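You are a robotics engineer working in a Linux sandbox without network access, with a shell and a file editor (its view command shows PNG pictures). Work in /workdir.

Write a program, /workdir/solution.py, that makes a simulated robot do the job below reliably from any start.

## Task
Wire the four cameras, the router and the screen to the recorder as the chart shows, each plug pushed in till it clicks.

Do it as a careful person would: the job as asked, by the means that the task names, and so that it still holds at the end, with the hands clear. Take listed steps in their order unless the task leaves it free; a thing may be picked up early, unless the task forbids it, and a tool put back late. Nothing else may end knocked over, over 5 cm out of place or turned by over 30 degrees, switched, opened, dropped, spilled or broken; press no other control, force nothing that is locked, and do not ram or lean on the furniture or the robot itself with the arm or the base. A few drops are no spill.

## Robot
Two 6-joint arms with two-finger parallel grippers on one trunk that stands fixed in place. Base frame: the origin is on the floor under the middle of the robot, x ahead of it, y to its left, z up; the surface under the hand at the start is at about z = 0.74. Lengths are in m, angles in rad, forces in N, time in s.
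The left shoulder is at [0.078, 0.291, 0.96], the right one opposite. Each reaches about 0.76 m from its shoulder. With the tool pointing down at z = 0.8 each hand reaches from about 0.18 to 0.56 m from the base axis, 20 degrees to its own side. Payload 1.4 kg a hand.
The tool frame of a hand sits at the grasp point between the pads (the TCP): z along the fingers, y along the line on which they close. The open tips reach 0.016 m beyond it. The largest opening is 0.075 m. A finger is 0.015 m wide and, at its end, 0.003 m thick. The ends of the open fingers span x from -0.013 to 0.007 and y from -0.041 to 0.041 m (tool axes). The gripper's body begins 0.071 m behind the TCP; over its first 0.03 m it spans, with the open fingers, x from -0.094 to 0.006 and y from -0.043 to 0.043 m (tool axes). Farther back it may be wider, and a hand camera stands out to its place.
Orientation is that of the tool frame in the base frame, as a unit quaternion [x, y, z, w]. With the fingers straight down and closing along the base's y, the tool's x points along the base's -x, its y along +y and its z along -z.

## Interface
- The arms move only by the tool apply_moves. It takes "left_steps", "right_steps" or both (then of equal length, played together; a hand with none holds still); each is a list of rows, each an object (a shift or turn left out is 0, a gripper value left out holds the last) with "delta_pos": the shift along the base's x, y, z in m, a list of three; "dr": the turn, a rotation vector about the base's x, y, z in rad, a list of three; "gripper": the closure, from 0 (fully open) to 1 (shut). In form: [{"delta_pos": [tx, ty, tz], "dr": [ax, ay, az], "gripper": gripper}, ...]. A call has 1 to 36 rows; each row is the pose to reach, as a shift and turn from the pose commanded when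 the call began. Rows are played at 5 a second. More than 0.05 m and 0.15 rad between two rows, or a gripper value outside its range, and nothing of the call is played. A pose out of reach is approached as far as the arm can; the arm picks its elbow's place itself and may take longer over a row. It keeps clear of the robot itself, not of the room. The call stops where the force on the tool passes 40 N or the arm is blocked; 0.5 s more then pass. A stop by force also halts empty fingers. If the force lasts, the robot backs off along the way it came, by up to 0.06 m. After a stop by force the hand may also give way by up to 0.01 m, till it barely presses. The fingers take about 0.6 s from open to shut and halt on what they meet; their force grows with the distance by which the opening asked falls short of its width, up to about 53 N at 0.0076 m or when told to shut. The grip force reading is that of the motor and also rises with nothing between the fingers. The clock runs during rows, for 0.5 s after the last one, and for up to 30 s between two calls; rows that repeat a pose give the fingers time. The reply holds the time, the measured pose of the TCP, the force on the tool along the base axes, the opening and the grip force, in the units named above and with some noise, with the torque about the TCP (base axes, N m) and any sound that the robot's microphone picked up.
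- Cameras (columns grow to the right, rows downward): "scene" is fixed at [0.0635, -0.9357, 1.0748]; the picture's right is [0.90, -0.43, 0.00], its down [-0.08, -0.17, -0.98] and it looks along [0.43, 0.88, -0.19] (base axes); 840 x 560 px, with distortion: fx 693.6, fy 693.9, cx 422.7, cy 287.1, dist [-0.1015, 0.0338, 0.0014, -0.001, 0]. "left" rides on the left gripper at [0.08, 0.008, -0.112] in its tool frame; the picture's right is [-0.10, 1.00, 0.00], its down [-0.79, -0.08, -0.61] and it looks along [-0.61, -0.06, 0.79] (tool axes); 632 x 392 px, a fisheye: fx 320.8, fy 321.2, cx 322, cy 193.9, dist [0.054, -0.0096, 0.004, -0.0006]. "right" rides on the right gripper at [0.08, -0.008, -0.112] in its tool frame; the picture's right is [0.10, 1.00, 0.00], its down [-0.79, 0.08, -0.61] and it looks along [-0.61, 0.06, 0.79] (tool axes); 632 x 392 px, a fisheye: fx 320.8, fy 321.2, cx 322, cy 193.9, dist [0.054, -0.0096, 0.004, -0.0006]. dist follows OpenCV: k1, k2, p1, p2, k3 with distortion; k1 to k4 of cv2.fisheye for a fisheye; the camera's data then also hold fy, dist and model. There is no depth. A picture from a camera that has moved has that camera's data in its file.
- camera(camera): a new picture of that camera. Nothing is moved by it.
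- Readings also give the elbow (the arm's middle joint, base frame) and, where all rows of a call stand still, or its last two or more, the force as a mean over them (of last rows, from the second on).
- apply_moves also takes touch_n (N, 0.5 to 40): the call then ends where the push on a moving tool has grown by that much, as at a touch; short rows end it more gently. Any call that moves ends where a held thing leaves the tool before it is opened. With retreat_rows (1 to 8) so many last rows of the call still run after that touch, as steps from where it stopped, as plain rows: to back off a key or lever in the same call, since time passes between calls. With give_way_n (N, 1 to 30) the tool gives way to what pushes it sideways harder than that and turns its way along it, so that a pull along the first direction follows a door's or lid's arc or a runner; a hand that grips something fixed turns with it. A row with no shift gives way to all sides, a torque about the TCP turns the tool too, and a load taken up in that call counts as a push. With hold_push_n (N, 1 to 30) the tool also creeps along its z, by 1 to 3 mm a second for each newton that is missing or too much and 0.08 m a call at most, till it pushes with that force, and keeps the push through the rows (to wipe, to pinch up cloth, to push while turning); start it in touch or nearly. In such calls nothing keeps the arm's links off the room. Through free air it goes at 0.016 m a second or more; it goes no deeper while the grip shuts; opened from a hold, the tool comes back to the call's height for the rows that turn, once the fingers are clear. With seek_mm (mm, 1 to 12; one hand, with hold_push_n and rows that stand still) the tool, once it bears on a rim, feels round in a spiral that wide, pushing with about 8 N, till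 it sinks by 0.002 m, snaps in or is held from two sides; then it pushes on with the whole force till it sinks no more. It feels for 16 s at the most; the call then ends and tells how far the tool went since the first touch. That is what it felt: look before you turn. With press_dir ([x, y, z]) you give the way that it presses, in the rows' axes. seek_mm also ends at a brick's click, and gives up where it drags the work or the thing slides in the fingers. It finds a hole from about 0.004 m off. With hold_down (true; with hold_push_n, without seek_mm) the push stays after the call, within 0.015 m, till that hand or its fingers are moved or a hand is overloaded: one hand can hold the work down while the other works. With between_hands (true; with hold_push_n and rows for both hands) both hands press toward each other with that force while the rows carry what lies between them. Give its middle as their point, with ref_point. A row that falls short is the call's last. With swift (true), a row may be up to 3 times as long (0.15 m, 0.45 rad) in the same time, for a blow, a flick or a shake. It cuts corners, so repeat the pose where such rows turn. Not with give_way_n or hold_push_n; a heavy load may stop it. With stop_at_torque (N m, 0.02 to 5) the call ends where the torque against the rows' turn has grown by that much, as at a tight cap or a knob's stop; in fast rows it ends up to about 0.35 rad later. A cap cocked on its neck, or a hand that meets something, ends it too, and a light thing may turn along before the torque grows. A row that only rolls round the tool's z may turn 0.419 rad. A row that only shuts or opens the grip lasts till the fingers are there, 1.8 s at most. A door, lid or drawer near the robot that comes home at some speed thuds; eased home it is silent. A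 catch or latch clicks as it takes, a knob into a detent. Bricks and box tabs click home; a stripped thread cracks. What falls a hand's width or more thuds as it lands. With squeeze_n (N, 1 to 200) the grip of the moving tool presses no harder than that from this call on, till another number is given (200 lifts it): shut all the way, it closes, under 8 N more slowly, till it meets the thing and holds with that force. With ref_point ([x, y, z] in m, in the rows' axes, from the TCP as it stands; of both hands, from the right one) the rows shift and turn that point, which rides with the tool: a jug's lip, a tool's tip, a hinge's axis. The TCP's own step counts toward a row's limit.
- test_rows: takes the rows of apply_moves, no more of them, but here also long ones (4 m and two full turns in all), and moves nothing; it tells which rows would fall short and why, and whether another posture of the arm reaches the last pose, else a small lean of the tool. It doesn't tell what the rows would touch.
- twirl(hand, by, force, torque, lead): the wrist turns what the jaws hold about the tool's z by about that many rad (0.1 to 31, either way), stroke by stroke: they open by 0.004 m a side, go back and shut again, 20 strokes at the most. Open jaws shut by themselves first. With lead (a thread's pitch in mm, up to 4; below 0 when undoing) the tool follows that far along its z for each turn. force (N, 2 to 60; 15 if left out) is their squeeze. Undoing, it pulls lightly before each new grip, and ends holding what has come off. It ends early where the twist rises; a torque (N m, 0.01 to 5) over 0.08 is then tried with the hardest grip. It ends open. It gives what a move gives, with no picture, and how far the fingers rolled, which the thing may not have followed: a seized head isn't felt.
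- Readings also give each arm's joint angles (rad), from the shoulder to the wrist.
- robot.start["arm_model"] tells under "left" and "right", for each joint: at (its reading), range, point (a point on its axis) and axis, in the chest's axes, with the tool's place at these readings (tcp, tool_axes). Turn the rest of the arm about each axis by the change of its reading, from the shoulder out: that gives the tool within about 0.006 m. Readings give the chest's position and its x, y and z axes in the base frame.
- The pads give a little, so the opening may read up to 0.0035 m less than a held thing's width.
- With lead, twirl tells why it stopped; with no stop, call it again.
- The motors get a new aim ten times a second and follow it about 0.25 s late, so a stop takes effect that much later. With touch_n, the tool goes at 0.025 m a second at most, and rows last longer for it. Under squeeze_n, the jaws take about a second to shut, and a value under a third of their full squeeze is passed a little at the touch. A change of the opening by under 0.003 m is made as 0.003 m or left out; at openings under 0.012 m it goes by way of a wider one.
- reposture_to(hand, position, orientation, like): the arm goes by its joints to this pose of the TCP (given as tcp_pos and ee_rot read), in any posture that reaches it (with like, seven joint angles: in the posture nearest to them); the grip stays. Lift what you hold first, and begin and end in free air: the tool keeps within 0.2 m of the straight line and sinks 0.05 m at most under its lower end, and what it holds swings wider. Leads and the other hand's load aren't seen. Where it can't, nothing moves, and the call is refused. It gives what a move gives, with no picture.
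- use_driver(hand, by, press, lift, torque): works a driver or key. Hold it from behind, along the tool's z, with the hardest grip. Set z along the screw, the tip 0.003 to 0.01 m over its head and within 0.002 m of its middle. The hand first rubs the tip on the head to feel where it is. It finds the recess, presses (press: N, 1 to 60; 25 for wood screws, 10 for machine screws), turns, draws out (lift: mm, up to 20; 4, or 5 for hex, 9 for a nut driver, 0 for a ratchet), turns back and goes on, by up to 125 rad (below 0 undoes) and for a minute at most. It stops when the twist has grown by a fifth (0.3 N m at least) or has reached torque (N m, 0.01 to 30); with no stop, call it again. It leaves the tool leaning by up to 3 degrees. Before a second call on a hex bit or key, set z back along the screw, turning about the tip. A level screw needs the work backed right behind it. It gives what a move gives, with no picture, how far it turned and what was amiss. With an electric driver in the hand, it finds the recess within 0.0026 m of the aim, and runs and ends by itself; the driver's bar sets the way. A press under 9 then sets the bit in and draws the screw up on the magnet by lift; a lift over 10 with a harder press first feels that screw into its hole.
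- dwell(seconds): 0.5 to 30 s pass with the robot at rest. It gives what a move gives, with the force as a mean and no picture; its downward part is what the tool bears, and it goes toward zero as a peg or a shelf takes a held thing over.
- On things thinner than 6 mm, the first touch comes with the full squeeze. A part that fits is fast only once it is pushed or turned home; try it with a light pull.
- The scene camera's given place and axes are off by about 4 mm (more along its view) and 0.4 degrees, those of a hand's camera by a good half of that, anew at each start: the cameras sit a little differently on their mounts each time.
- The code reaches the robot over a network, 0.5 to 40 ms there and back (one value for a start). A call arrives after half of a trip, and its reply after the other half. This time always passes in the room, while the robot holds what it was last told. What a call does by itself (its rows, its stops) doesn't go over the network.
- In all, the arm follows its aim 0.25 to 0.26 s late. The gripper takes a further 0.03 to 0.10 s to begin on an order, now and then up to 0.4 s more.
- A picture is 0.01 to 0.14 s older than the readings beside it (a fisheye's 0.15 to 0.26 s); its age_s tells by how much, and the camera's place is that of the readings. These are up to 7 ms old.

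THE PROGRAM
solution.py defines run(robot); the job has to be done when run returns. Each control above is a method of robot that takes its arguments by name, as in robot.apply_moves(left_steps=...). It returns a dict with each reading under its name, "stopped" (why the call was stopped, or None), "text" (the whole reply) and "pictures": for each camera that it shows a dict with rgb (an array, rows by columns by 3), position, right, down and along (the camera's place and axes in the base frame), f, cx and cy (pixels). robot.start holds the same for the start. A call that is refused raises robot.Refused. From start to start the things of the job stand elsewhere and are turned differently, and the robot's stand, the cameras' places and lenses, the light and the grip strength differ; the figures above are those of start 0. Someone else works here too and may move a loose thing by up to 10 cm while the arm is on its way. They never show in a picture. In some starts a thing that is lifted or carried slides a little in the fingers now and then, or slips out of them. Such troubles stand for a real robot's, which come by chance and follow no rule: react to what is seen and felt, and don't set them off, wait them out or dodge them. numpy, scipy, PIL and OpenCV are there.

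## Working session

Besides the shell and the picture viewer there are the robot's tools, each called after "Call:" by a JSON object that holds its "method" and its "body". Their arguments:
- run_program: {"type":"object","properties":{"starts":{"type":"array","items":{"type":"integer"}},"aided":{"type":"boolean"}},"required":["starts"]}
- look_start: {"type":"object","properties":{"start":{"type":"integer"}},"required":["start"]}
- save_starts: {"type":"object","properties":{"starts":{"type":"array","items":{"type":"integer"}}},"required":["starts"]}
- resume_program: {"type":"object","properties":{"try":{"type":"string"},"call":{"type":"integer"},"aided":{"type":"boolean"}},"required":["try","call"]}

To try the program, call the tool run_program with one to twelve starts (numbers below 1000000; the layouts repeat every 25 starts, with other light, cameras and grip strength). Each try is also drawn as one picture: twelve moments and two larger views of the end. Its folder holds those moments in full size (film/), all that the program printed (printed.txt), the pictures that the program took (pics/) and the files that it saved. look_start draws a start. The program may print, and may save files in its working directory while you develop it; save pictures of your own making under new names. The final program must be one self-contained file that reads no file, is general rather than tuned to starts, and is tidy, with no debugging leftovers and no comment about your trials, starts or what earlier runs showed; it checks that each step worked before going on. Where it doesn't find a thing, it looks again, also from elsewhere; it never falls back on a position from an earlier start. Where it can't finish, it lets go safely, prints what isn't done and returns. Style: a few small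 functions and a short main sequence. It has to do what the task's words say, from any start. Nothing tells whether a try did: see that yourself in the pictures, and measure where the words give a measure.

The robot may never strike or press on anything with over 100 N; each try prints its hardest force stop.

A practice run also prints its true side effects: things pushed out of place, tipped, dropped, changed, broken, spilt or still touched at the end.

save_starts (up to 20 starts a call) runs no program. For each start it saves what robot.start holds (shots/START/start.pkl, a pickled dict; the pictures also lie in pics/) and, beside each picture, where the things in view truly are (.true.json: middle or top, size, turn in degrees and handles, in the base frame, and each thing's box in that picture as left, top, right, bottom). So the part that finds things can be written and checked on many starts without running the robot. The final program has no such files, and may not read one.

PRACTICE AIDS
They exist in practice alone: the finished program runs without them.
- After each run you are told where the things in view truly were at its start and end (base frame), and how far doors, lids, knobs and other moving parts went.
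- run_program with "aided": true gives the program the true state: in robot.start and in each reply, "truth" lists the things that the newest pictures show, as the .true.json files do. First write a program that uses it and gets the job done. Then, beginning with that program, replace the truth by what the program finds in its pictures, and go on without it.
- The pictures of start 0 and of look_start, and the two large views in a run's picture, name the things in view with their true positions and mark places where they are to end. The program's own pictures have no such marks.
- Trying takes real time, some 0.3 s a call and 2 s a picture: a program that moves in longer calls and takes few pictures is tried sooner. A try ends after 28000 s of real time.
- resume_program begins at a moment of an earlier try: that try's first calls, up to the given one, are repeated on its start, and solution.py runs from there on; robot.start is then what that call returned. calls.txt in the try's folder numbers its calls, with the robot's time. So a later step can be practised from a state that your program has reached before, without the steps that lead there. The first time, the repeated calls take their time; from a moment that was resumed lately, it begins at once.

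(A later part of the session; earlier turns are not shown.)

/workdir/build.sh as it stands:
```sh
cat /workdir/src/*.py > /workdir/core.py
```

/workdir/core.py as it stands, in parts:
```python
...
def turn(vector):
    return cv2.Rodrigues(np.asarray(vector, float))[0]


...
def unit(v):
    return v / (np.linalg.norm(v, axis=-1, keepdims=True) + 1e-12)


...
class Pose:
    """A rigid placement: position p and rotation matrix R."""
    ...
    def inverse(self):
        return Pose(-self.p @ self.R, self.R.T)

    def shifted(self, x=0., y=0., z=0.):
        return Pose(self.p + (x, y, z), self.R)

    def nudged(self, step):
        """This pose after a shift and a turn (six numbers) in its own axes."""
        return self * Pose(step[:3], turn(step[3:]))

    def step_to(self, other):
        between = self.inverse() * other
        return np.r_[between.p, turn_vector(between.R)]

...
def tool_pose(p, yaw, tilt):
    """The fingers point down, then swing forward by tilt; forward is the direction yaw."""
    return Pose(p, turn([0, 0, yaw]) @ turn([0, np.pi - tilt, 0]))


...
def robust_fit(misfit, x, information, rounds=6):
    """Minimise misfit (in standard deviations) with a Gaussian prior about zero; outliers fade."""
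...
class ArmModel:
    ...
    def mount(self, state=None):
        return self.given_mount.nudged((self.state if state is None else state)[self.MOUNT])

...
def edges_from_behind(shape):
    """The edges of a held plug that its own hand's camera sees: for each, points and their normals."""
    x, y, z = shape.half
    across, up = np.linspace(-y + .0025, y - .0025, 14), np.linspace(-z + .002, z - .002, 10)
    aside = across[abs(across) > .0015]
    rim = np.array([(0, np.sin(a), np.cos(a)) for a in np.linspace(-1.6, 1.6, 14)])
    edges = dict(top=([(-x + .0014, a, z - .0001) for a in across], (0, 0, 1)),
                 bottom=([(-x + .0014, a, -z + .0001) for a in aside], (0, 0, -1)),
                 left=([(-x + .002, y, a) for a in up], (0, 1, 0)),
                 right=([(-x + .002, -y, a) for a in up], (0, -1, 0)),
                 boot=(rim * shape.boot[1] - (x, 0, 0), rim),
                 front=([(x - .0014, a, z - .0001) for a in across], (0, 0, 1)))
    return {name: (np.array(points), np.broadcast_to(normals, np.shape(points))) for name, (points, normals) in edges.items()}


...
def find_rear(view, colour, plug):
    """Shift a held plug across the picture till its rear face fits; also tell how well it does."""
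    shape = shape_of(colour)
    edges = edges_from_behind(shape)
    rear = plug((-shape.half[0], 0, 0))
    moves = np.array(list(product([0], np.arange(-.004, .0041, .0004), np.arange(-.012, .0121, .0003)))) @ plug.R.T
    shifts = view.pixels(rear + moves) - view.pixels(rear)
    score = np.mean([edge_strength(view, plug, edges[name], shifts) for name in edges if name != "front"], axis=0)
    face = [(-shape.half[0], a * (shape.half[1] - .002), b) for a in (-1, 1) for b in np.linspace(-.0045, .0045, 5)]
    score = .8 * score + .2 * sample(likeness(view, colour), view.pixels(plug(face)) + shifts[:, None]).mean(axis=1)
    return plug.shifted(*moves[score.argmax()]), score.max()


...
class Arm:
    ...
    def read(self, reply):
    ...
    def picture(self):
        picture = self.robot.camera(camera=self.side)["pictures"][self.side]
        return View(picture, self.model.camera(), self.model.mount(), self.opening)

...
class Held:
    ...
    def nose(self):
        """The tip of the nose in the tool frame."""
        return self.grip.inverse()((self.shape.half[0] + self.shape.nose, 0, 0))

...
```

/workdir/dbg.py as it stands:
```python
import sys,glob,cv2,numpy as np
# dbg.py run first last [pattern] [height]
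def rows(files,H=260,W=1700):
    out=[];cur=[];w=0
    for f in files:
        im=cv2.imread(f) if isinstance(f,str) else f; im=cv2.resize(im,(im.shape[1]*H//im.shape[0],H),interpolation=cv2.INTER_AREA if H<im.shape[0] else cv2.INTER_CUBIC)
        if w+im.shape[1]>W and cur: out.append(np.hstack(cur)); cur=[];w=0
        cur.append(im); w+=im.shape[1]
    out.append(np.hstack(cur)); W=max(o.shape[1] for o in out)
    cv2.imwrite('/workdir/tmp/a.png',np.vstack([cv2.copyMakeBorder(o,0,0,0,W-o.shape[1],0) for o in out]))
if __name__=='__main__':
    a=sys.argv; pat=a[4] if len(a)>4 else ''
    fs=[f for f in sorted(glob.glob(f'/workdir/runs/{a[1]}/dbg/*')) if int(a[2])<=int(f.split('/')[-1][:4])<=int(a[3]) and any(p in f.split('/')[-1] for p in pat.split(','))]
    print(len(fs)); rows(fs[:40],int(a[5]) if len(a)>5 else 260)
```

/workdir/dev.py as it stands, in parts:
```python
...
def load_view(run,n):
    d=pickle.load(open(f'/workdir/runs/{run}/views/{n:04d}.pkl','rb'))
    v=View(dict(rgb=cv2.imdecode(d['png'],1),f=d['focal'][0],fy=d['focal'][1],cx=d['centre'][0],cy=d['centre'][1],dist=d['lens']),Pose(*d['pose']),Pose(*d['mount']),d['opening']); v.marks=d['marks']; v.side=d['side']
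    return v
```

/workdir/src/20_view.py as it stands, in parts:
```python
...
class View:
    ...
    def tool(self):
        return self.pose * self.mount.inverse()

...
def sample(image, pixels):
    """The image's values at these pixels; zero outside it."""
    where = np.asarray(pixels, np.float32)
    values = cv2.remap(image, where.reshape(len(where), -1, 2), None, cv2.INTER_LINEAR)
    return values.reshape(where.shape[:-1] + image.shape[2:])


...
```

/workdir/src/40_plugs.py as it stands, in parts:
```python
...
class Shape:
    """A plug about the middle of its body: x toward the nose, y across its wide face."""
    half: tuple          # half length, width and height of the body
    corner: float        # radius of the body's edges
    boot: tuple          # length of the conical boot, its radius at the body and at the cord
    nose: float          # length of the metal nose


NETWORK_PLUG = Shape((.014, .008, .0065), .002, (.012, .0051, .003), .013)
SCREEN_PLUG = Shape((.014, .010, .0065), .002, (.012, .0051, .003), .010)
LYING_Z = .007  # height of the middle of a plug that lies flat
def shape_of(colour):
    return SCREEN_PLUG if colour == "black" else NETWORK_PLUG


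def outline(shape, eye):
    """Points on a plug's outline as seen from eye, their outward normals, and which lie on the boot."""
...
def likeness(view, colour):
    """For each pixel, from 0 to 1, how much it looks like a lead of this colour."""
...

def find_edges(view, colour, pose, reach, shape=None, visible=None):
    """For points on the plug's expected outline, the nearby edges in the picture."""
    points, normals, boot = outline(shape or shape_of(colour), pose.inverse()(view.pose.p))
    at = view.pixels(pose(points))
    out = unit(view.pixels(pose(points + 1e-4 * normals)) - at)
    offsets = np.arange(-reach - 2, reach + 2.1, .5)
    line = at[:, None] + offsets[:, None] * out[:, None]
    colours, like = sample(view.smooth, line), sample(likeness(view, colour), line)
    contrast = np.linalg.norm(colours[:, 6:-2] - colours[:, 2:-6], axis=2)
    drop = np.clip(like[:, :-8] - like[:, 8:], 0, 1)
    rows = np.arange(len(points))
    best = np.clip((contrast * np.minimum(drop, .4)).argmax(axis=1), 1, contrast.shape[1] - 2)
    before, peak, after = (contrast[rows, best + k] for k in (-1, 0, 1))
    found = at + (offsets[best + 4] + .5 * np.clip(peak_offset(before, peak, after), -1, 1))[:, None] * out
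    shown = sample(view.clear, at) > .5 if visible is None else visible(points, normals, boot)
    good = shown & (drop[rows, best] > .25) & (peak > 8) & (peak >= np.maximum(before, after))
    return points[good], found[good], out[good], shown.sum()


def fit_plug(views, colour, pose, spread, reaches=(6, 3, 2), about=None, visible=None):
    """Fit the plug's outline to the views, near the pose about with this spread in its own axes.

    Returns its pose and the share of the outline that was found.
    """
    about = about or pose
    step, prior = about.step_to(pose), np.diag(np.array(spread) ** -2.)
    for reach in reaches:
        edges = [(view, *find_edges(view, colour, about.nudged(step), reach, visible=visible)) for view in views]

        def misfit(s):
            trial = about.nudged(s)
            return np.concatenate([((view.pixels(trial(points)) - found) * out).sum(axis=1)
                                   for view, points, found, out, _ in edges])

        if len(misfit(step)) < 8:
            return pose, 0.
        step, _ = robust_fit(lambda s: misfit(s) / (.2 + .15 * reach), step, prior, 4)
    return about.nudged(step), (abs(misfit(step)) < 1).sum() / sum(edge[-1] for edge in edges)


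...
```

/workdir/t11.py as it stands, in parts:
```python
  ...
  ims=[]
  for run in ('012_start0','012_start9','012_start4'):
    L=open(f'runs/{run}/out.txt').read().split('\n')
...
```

View /workdir/tmp/a.png

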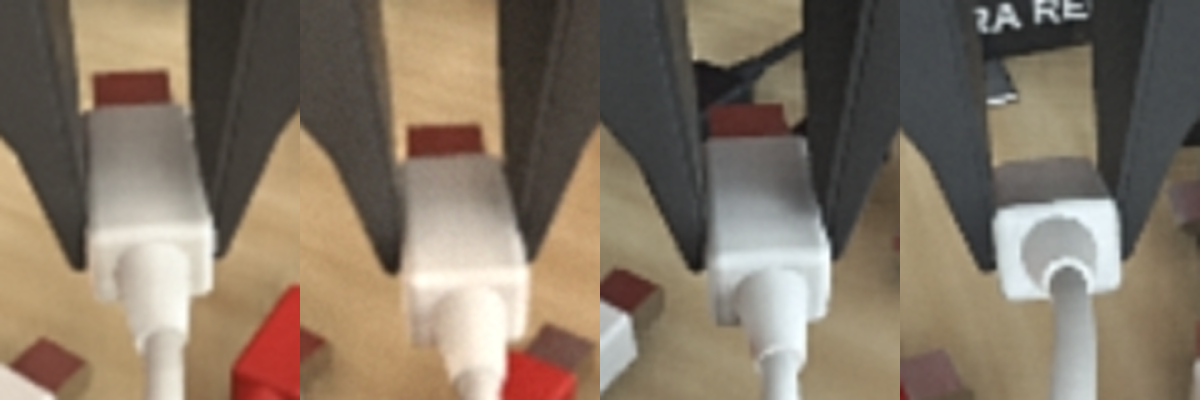

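```bash
cd /workdir && cp -r src tmp/src_012 && python - <<'E'
import re
p='src/40_plugs.py'; s=open(p).read()
s=s.replace('''    nose: float          # length of the metal nose
''','''    nose: float          # length of the metal nose
    nose_top: float      # half its height
''').replace("(.012, .0051, .003), .013)","(.012, .0051, .003), .013, .004)").replace("(.012, .0051, .003), .010)","(.012, .0051, .003), .010, .0023)")
s=s.replace("def find_edges(view, colour, pose, reach, shape=None, visible=None):","def find_edges(view, colour, pose, reach):").replace("outline(shape or shape_of(colour),","outline(shape_of(colour),")
s=s.replace(" > .5 if visible is None else visible(points, normals, boot)"," > .5").replace("points, normals, boot = outline(shape_of(colour), pose.inverse()(view.pose.p))\n    at =","points, normals, _ = outline(shape_of(colour), pose.inverse()(view.pose.p))\n    at =")
s=s.replace('''def fit_plug(views, colour, pose, spread, reaches=(6, 3, 2), about=None, visible=None):''','''def fit_plug(views, colour, about, spread, reaches):''').replace('''    about = about or pose
    step, prior = about.step_to(pose), np''','''    step, prior = np.zeros(6), np''').replace(", reach, visible=visible))",", reach))").replace("            return pose, 0.","            return about, 0.")
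open(p,'w').write(s)
E
cat > src/45_held.py <<'E'
# ---------------------------------------------------------------- a plug between the fingers
# Poses in this part are in the frame of the hand's own camera, where a held plug stands still.

@lru_cache(None)
def edges_from_behind(shape):
    """The edges of a held plug that its own hand's camera sees: for each, points and their normals."""
    x, y, z = shape.half
    across, up = np.linspace(-y + .0025, y - .0025, 14), np.linspace(-z + .002, z - .002, 10)
    rim = np.array([(0, np.sin(a), np.cos(a)) for a in np.linspace(-1.6, 1.6, 14)])
    edges = dict(top=([(-x + .0014, a, z - .0001) for a in across], (0, 0, 1)),
                 bottom=([(-x + .0014, a, -z + .0001) for a in across if abs(a) > .003], (0, 0, -1)),
                 left=([(-x + .002, y, a) for a in up], (0, 1, 0)),
                 right=([(-x + .002, -y, a) for a in up], (0, -1, 0)),
                 boot=(rim * shape.boot[1] - (x, 0, 0), rim),
                 front=([(x - .0014, a, z - .0001) for a in across], (0, 0, 1)),
                 tip=([(x + shape.nose, .8 * a, shape.nose_top) for a in across], (0, 0, 1)))
    return {name: (np.array(points), np.broadcast_to(normals, np.shape(points)))
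            for name, (points, normals) in edges.items()}


def edge_pixels(view, plug, edge):
    """Where an edge lies in the picture, and the way out across it."""
    at = view.pixels(plug(edge[0]), Pose())
    return at, unit(view.pixels(plug(edge[0] + 1e-4 * edge[1]), Pose()) - at)


def edge_strength(views, plug, edge, shifts=np.zeros((1, 2))):
    """From 0 to 1, how plainly all views show one even edge there, for each shift of it in the picture."""
    at, out = edge_pixels(views[0], plug, edge)
    at = at + shifts[:, None]
    steps = np.array([sample(view.shades, at + out) - sample(view.shades, at - out) for view in views])
    steps = np.linalg.norm(np.median(steps, axis=2), axis=2)
    strengths = steps / (steps + .2)
    return (strengths.mean(axis=0) + strengths.min(axis=0)) / 2


def tip_shows(shape, plug):
    """Whether the end of the nose stands out beyond the body."""
    eye = plug.inverse().p
    slope = (eye[2] - shape.half[2]) / (shape.half[0] - eye[0])
    return shape.nose * slope - shape.half[2] + shape.nose_top > .0012


def find_rear(views, colour, plug, reach):
    """Shift a held plug across the picture till its rear face fits; also tell how well it does."""
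    shape = shape_of(colour)
    moves = product(np.arange(-.004, .0041, .0004), np.arange(-reach, reach, .0003))
    rear = plug((-shape.half[0], 0, 0))
    moves = np.array(list(moves)) @ [plug.R[:, 1], unit(np.cross(rear, plug.R[:, 1]))]
    shifts = views[0].pixels(rear + moves, Pose()) - views[0].pixels(rear, Pose())
    rims = [edge_strength(views, plug, edges_from_behind(shape)[name], shifts)
            for name in ("top", "bottom", "left", "right", "boot")]
    face = [(-shape.half[0], a * (shape.half[1] - .002), b) for a in (-1, 1) for b in np.linspace(-.0045, .0045, 5)]
    fills = [sample(likeness(view, colour), view.pixels(plug(face), Pose()) + shifts[:, None]) for view in views]
    score = .8 * np.mean(rims, axis=0) + .2 * np.mean(fills, axis=(0, 2))
    return plug.shifted(*moves[score.argmax()]), score.max()


def tipped(plug, shape, pitch):
    """A plug turned nose down about its rear face."""
    rear = Pose((-shape.half[0], 0, 0))
    return plug * rear * Pose(R=turn([0, pitch, 0])) * rear.inverse()


def find_pitch(views, colour, plug):
    """Tip a held plug about its rear face till its front fits; also tell how well it does."""
    shape = shape_of(colour)
    edges = edges_from_behind(shape)
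    eye = plug.inverse().p - (-shape.half[0], 0, shape.half[2])
    pitches = np.arange(-.6, max(np.arctan2(eye[2], -eye[0]) - .07, 0), .008)
    poses = [tipped(plug, shape, pitch) for pitch in pitches]
    score = np.concatenate([.6 * edge_strength(views, pose, edges["front"])
                            + .4 * edge_strength(views, pose, edges["tip" if tip_shows(shape, pose) else "front"])
                            for pose in poses])
    best = (score - .06 * np.log1p((pitches / .08) ** 2)).argmax()
    return poses[best], score[best]


def refine_held(views, colour, plug, names, spread):
    """Fit these edges of a held plug finely; spread is its freedom in its own axes."""
    offsets = np.arange(-1.5, 1.6, .25)
    found = []
    for view, name in product(views, names):
        edge = edges_from_behind(shape_of(colour))[name]
        at, out = edge_pixels(view, plug, edge)
        line = sample(view.smooth, at[:, None] + np.arange(-2, 2.1, .25)[:, None] * out[:, None])
        best = np.linalg.norm(line[:, 4:] - line[:, :-4], axis=2).argmax(axis=1)
        good = (best > 0) & (best < len(offsets) - 1)
        found.append(np.c_[edge[0], at + offsets[best][:, None] * out, out][good])
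    points, pixels, out = np.split(np.vstack(found), (3, 5), axis=1)

    def misfit(step):
        return ((views[0].pixels(plug.nudged(step)(points), Pose()) - pixels) * out).sum(axis=1) / .5

    return plug.nudged(robust_fit(misfit, np.zeros(6), np.diag(np.array(spread) ** -2.))[0])


def see_held(views, colour, expected):
    """The pose of a held plug, and from 0 to 1 how plainly the views show it."""
    plug, rear = find_rear(views, colour, expected, .012)
    plug, front = find_pitch(views, colour, plug)
    names = ["top", "bottom", "left", "right", "boot", "front"] + ["tip"] * int(tip_shows(shape_of(colour), plug))
    return refine_held(views, colour, plug, names, (.0002, .002, .002, .003, .1, .002)), min(rear, front)


E
sh build.sh; cat > t12.py <<'E'
from dev import *
import dbg
def heldim(v,col,P,txt,S=3.3):
    c=v.pixels(v.tool([0,0,.012])); o=np.round(c-(36,42)).astype(int); im=v.rgb[o[1]:o[1]+96,o[0]:o[0]+72,::-1]
    if col=='black': im=(255*(im/255.)**.6).astype(np.uint8)
    im=cv2.resize(im,None,fx=S,fy=S,interpolation=cv2.INTER_CUBIC)
    for n,(pts,_) in edges_from_behind(shape_of(col)).items():
        if n=='tip' and not tip_shows(shape_of(col),P): continue
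        for p in (v.pixels(P(pts[::2]),Pose())-o+.5)*S-.5: cv2.circle(im,tuple(np.round(p).astype(int)),1,(255,0,255),-1)
    im=im[::-1,::-1].copy()
    for k,t in enumerate(txt): cv2.putText(im,t,(3,14+15*k),0,.45,(0,255,0),1)
    return im
if __name__=='__main__':
  ims=[]
  for run,n,g,t in (('012_start0',27,(-7.1,0,12),.3),('012_start4',27,(-1.9,0,17.4),.3),('012_start9',27,(-3.3,0,19.3),.3),('012_start9',179,(-9.5,0,10.9),.75)):
    v=load_view(run,n); E=v.mount.inverse()*tool_pose(np.array(g)/1000,0,t).inverse()
    t0=time.time(); P,q=see_held([v],'white',E); print(E.step_to(P)*1000,q,time.time()-t0)
    ims.append(heldim(v,'white',P,['%.2f'%q],4))
  dbg.rows(ims,384)
E
python t12.py
```

```text
[ 0.   0.4  0.2  0.5 -4.3 -0.6] 0.6041699 0.39716148376464844
[  6.2  -1.3   1.8  -0.5 430.3   0.2] 0.6064678 0.29962992668151855
[ 8.  -2.5  7.1  0.6 31.  -0. ] 0.5757537 0.32511162757873535
[  0.2  -0.3   0.8   0.1 -35.   -0. ] 0.6260015 0.24527549743652344
```

View /workdir/tmp/a.png

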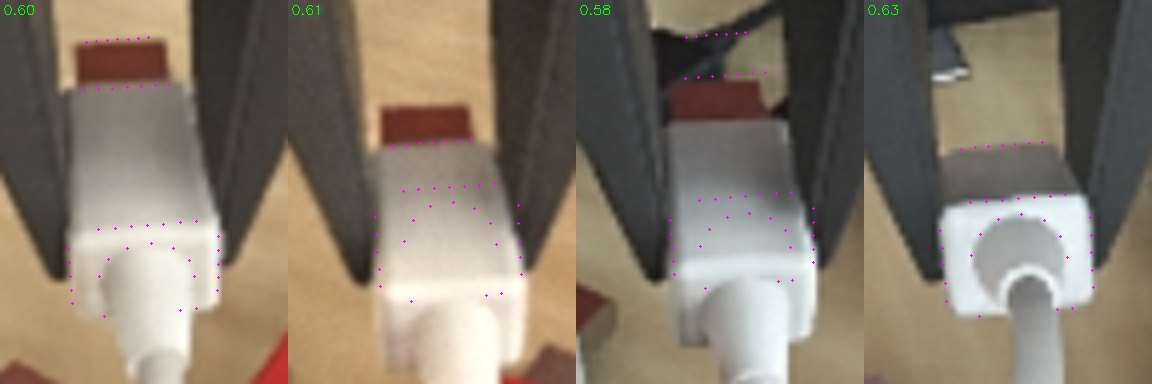

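```bash
cd /workdir && cat > src/45_held.py <<'E'
# ---------------------------------------------------------------- a plug between the fingers
# Poses in this part are in the frame of the hand's own camera, where a held plug stands still.

REAR_EDGES = ["top", "bottom", "left", "right", "boot"]


@lru_cache(None)
def edges_from_behind(shape):
    """The edges of a held plug that its own hand's camera sees: for each, points and their normals."""
    x, y, z = shape.half
    across, up = np.linspace(-y + .0025, y - .0025, 14), np.linspace(-z + .002, z - .002, 10)
    along = np.linspace(-x + .004, x - .002, 12)
    rim = np.array([(0, np.sin(a), np.cos(a)) for a in np.linspace(-1.6, 1.6, 14)])
    edges = dict(top=([(-x + .0014, a, z - .0001) for a in across], (0, 0, 1)),
                 bottom=([(-x + .0008, a, -z + .0003) for a in 1.15 * across if abs(a) > .004], (0, 0, -1)),
                 left=([(-x + .002, y, a) for a in up], (0, 1, 0)),
                 right=([(-x + .002, -y, a) for a in up], (0, -1, 0)),
                 boot=(rim * shape.boot[1] - (x, 0, 0), rim),
                 left_flank=([(a, y, z - .002) for a in along], (0, 1, 0)),
                 right_flank=([(a, -y, z - .002) for a in along], (0, -1, 0)),
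                 front=([(x - .0014, a, z - .0001) for a in across], (0, 0, 1)),
                 tip=([(x + shape.nose, .8 * a, shape.nose_top) for a in across], (0, 0, 1)))
    return {name: (np.array(points), np.broadcast_to(normals, np.shape(points)))
            for name, (points, normals) in edges.items()}


def edge_pixels(view, plug, edge):
    """Where an edge lies in the picture, and the way out across it."""
    at = view.pixels(plug(edge[0]), Pose())
    return at, unit(view.pixels(plug(edge[0] + 1e-4 * edge[1]), Pose()) - at)


def edge_strength(views, plug, edge, shifts):
    """From 0 to 1, how plainly all views show one even edge there, for each shift of it in the picture."""
    at, out = edge_pixels(views[0], plug, edge)
    at = at + shifts[:, None]
    steps = np.array([sample(view.shades, at + out) - sample(view.shades, at - out) for view in views])
    steps = np.linalg.norm(np.median(steps, axis=2), axis=2)
    strengths = steps / (steps + .2)
    return (strengths.mean(axis=0) + strengths.min(axis=0)) / 2


def colour_share(views, colour, pixels, shifts):
    return np.mean([sample(likeness(view, colour), pixels + shifts[:, None]) for view in views], axis=(0, 2))


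def colour_drop(views, colour, plug, edge, shifts):
    """How much more of the colour lies just inside an edge than just outside it."""
    at, out = edge_pixels(views[0], plug, edge)
    return colour_share(views, colour, at - 3 * out, shifts) - colour_share(views, colour, at + 3 * out, shifts)


def rear_fits(views, colour, plug, reach):
    """For shifts of a held plug up the picture: the best move, that move in pixels and how well the rear fits."""
    shape = shape_of(colour)
    edges, rear = edges_from_behind(shape), plug((-shape.half[0], 0, 0))
    ups, asides = np.arange(-reach, reach, .0003), np.arange(-.0036, .0037, .0004)
    moves = np.array(list(product(ups, asides))) @ [unit(np.cross(rear, plug.R[:, 1])), plug.R[:, 1]]
    shifts = views[0].pixels(rear + moves, Pose()) - views[0].pixels(rear, Pose())
    face = [(-shape.half[0], a * (shape.half[1] - .002), b) for a in (-1, 1) for b in np.linspace(-.0045, .0045, 5)]
    score = .7 * np.mean([edge_strength(views, plug, edges[name], shifts) for name in REAR_EDGES], axis=0) \
        + .15 * colour_share(views, colour, views[0].pixels(plug(face), Pose()), shifts) \
        + .15 * colour_drop(views, colour, plug, edges["bottom"], shifts)
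    best = score.reshape(len(ups), -1).argmax(axis=1) + len(asides) * np.arange(len(ups))
    return moves[best], shifts[best], score[best]


def front_edges(shape, plug):
    """The body's front edge and, where it stands out beyond that, the end of the nose."""
    eye = plug.inverse().p
    slope = (eye[2] - shape.half[2]) / (shape.half[0] - eye[0])
    return ["front", "tip"] if shape.nose * slope - shape.half[2] + shape.nose_top > .0012 else ["front"]


def front_fits(views, colour, plug, shifts):
    edges = edges_from_behind(shape_of(colour))
    strengths = [edge_strength(views, plug, edges[name], shifts) for name in front_edges(shape_of(colour), plug)]
    return .85 * np.mean(strengths, axis=0) + .15 * colour_drop(views, colour, plug, edges["front"], shifts)


def tipped(plug, shape, pitch, yaw=0.):
    """A plug turned nose down, and to the left, about its rear face."""
    rear = Pose((-shape.half[0], 0, 0))
    return plug * rear * Pose(R=turn([0, pitch, yaw])) * rear.inverse()


def refine_held(views, colour, plug, names, spread):
    """Fit these edges of a held plug finely; spread is its freedom in its own axes."""
    offsets = np.arange(-1.5, 1.6, .25)
    found = []
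    for view, name in product(views, names):
        edge = edges_from_behind(shape_of(colour))[name]
        at, out = edge_pixels(view, plug, edge)
        line = sample(view.smooth, at[:, None] + np.arange(-2, 2.1, .25)[:, None] * out[:, None])
        steps = np.linalg.norm(line[:, 4:] - line[:, :-4], axis=2)
        best = steps.argmax(axis=1)
        good = (best > 0) & (best < len(offsets) - 1) & (steps.max(axis=1) > 6)
        found.append(np.c_[edge[0], at + offsets[best][:, None] * out, out][good])
    points, pixels, out = np.split(np.vstack(found), (3, 5), axis=1)

    def misfit(step):
        return ((views[0].pixels(plug.nudged(step)(points), Pose()) - pixels) * out).sum(axis=1) / .5

    return plug.nudged(robust_fit(misfit, np.zeros(6), np.diag(np.array(spread) ** -2.))[0]) if len(points) else plug


def see_held(views, colour, expected):
    """The pose of a held plug, and from 0 to 1 how plainly the views show it."""
    shape = shape_of(colour)
    moves, shifts, rear = rear_fits(views, colour, expected, .012)
    eye = expected.inverse().p - (-shape.half[0], 0, shape.half[2])
    pitches = np.arange(-.6, max(np.arctan2(eye[2], -eye[0]) - .07, 0), .01)
    front = np.array([front_fits(views, colour, tipped(expected, shape, pitch), shifts) for pitch in pitches])
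    score = rear + .6 * front - .035 * np.log1p((pitches[:, None] / .08) ** 2)
    i, j = np.unravel_index(score.argmax(), score.shape)
    plug = tipped(expected, shape, pitches[i]).shifted(*moves[j])
    names = REAR_EDGES + ["left_flank", "right_flank"] + front_edges(shape, plug)
    return refine_held(views, colour, plug, names, (.0001, .002, .002, .004, .1, .004)), min(rear[j], front[i, j])


E
sh build.sh; cat > t11.py <<'E'
from t12 import *
import glob,re
ims=[]
for run in ('012_start0','012_start9','012_start4'):
    L=open(f'runs/{run}/out.txt').read().split('\n')
    for i,l in enumerate(L):
        if ' shut ' in l and 'measure' in L[i+1] and float(l.split('shut')[1].split()[0])>.014:
            p,a=[np.array(x.split(),float) for x in re.findall(r'\[([^\]]*)\]',l)[1:]]
            if abs(a[0])>10: continue
            grip=tool_pose(p/1000,0,.75-np.radians(a[1])); n=int(L[i+1][1:5])
            col=glob.glob(f'runs/{run}/dbg/{n:04d}_held_*')[0].split('_')[-1][:-4]
            v=load_view(run,n); E=v.mount.inverse()*grip.inverse(); P,q=see_held([v],col,E); d=E.step_to(P)
            print(run[-1],n,col[:3],'%.2f'%q,p,d[:3]*1000,np.degrees(d[3:]))
            ims.append(heldim(v,col,P,[f'{run[-1]} {n} p{np.degrees(d[4]):.1f}','%.2f'%q],2.3))
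dbg.rows(ims,220)
E
python t11.py
```

```text
0 27 whi 0.65 [-7.1  0.  12. ] [0.2 0.3 0. ] [ 0.   0.  -0.2]Traceback (most recent call last):
  File "/workdir/t11.py", line 14, in <module>
    ims.append(heldim(v,col,P,[f'{run[-1]} {n} p{np.degrees(d[4]):.1f}','%.2f'%q],2.3))
               ~~~~~~^^^^^^^^^^^^^^^^^^^^^^^^^^^^^^^^^^^^^^^^^^^^^^^^^^^^^^^^^^^^^^^^^
  File "/workdir/t12.py", line 8, in heldim
    if n=='tip' and not tip_shows(shape_of(col),P): continue
                        ^^^^^^^^^
NameError: name 'tip_shows' is not defined
```

View /workdir/tmp/a.png

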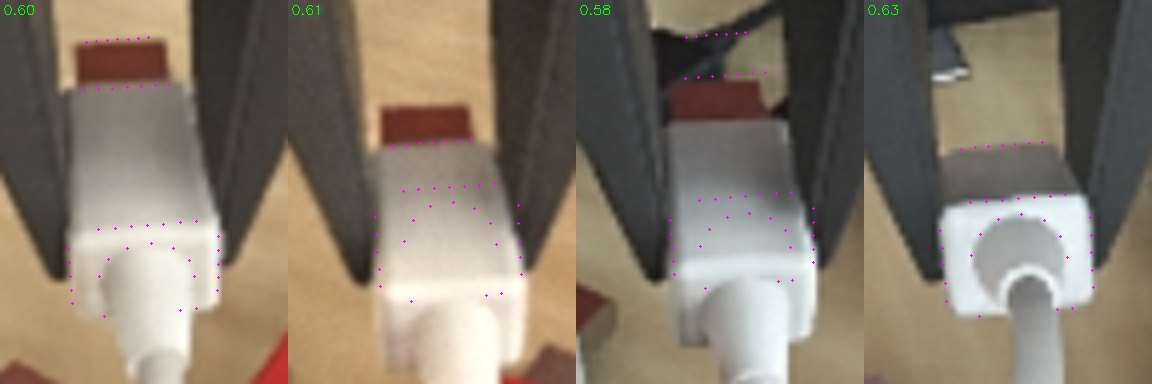

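```bash
cd /workdir && sed -i "s/not tip_shows(shape_of(col),P)/n not in front_edges(shape_of(col),P)/" t12.py && python t11.py
```

```text
0 27 whi 0.65 [-7.1  0.  12. ] [0.2 0.3 0. ] [ 0.   0.  -0.2]
0 44 whi 0.24 [-14.    0.   14.2] [ 3.6  3.7 12.4] [ 0. -4.  0.]
0 198 bla 0.60 [-12.    0.   12.1] [0.4 0.8 0.9] [-0.1  1.7  0.1]
0 251 bla 0.65 [-10.3   0.   11.1] [0.2 0.2 0.5] [-0.1  0.7  0. ]
0 279 yel 0.76 [-10.7   0.   10. ] [0.  0.3 0. ] [-0.1 -0.1  0.3]
0 322 yel 0.63 [-0.8  0.  20.6] [1.5 0.5 1.8] [ 0.  11.1 -0. ]
0 337 red 0.79 [-9.6  0.  15.6] [0.5 0.3 1.4] [ 0.2  0.2 -0.6]
0 365 red 0.79 [-11.6   0.   12. ] [0.7 0.5 1.8] [ 0.1  0.6 -0.3]
0 381 red 0.72 [-0.9  0.  14. ] [1.4 0.3 3. ] [ 0.1  0.6 -0. ]
0 464 yel 0.63 [-6.5  0.  17.3] [2.1 0.7 3.5] [-0.  13.   0.3]
0 480 yel 0.69 [-14.1   0.    4.7] [-1.5  0.1 -4. ] [-0.1 -6.3  0.1]
9 27 whi 0.56 [-3.3  0.  19.3] [ 3.3 -3.   2.6] [ 0.   1.9 -0.2]
9 44 whi 0.71 [-12.2   0.    9.6] [-0.   0.1  0.4] [ 0.1 -2.5  0.1]
9 119 whi 0.82 [-16.4   0.   14.6] [ 1.  -0.4  3.7] [ 0.  -2.  -0.1]
9 179 whi 0.68 [-9.5  0.  10.9] [ 0.1 -0.4  0.8] [ 0.1 -1.9 -0.2]
9 231 whi 0.61 [-9.5  0.  11.1] [ 0.3 -0.3  1.3] [ 0.1 -3.  -0.1]
9 321 whi 0.69 [-8.5  0.  17.8] [-0.1 -0.   0.1] [ 0.2 -3.2 -0.5]
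9 379 bla 0.59 [-8.3  0.   8.3] [-0.1  0.8 -0.3] [ 0.  -1.7  0.1]
9 413 bla 0.55 [-15.6   0.   11.3] [0.8 0.4 1.3] [-0.1  7.9  0.2]
9 442 bla 0.57 [-11.6   0.    8.4] [ 2.9  1.2 10. ] [ 0.   5.1 -0.3]
9 486 bla 0.46 [-13.5  -0.   13.5] [1.1 0.2 1.9] [-0.1  9.   0.1]
9 726 yel 0.56 [-12.6  -0.   20.8] [0.3 0.8 0.4] [-0.1  1.4  0.4]
9 1050 blu 0.81 [-8.3 -0.  16.4] [0.4 0.1 0.8] [-0.   1.6 -0.1]
9 1084 blu 0.81 [-8.1  0.  14.4] [0.2 0.1 0.1] [ 0.   2.3 -0.3]
9 1131 gre 0.71 [-7.  -0.  17.6] [0.2 0.7 0.8] [-0.1 -2.   0.1]
9 1164 gre 0.68 [-9.3  0.   9.7] [0.2 0.9 0.5] [-0.2  0.6  0.7]
4 27 whi 0.50 [-1.9  0.  17.4] [ 1.3 -2.1 -0. ] [ 0.   3.3 -0.2]
4 42 whi 0.59 [-9.2  0.  13.5] [ 0.9 -0.9  2.1] [ 0.   2.6 -0.1]
4 361 bla 0.66 [-5.4 -0.  10.1] [0.  0.7 0.2] [-0.1 -1.6  0.2]
4 402 bla 0.72 [-5.4 -0.  16.9] [0.4 0.8 1. ] [ 0.1 -1.1  0.3]
4 439 yel 0.75 [-7.7 -0.  11.8] [0.4 0.7 0.8] [-0.1  1.5  0.4]
4 466 yel 0.60 [-6.6 -0.  11.5] [0.3 0.6 0.8] [-0.1  1.   0.3]
4 482 red 0.78 [ 0.1  0.  17.2] [ 0.3 -0.9  1.3] [ 0.3 -2.4 -0.3]
4 497 red 0.74 [ 9.4  0.  17. ] [0.3 0.4 0.8] [ 0.2 -0.6 -0.3]
4 548 red 0.78 [-5.7  0.   9.8] [-0.  -0.8  0.8] [ 0.  -5.  -0.1]
4 577 red 0.64 [-3.2  0.  11.6] [ 0.4 -0.9  1.5] [-0.  -2.7 -0.3]
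```

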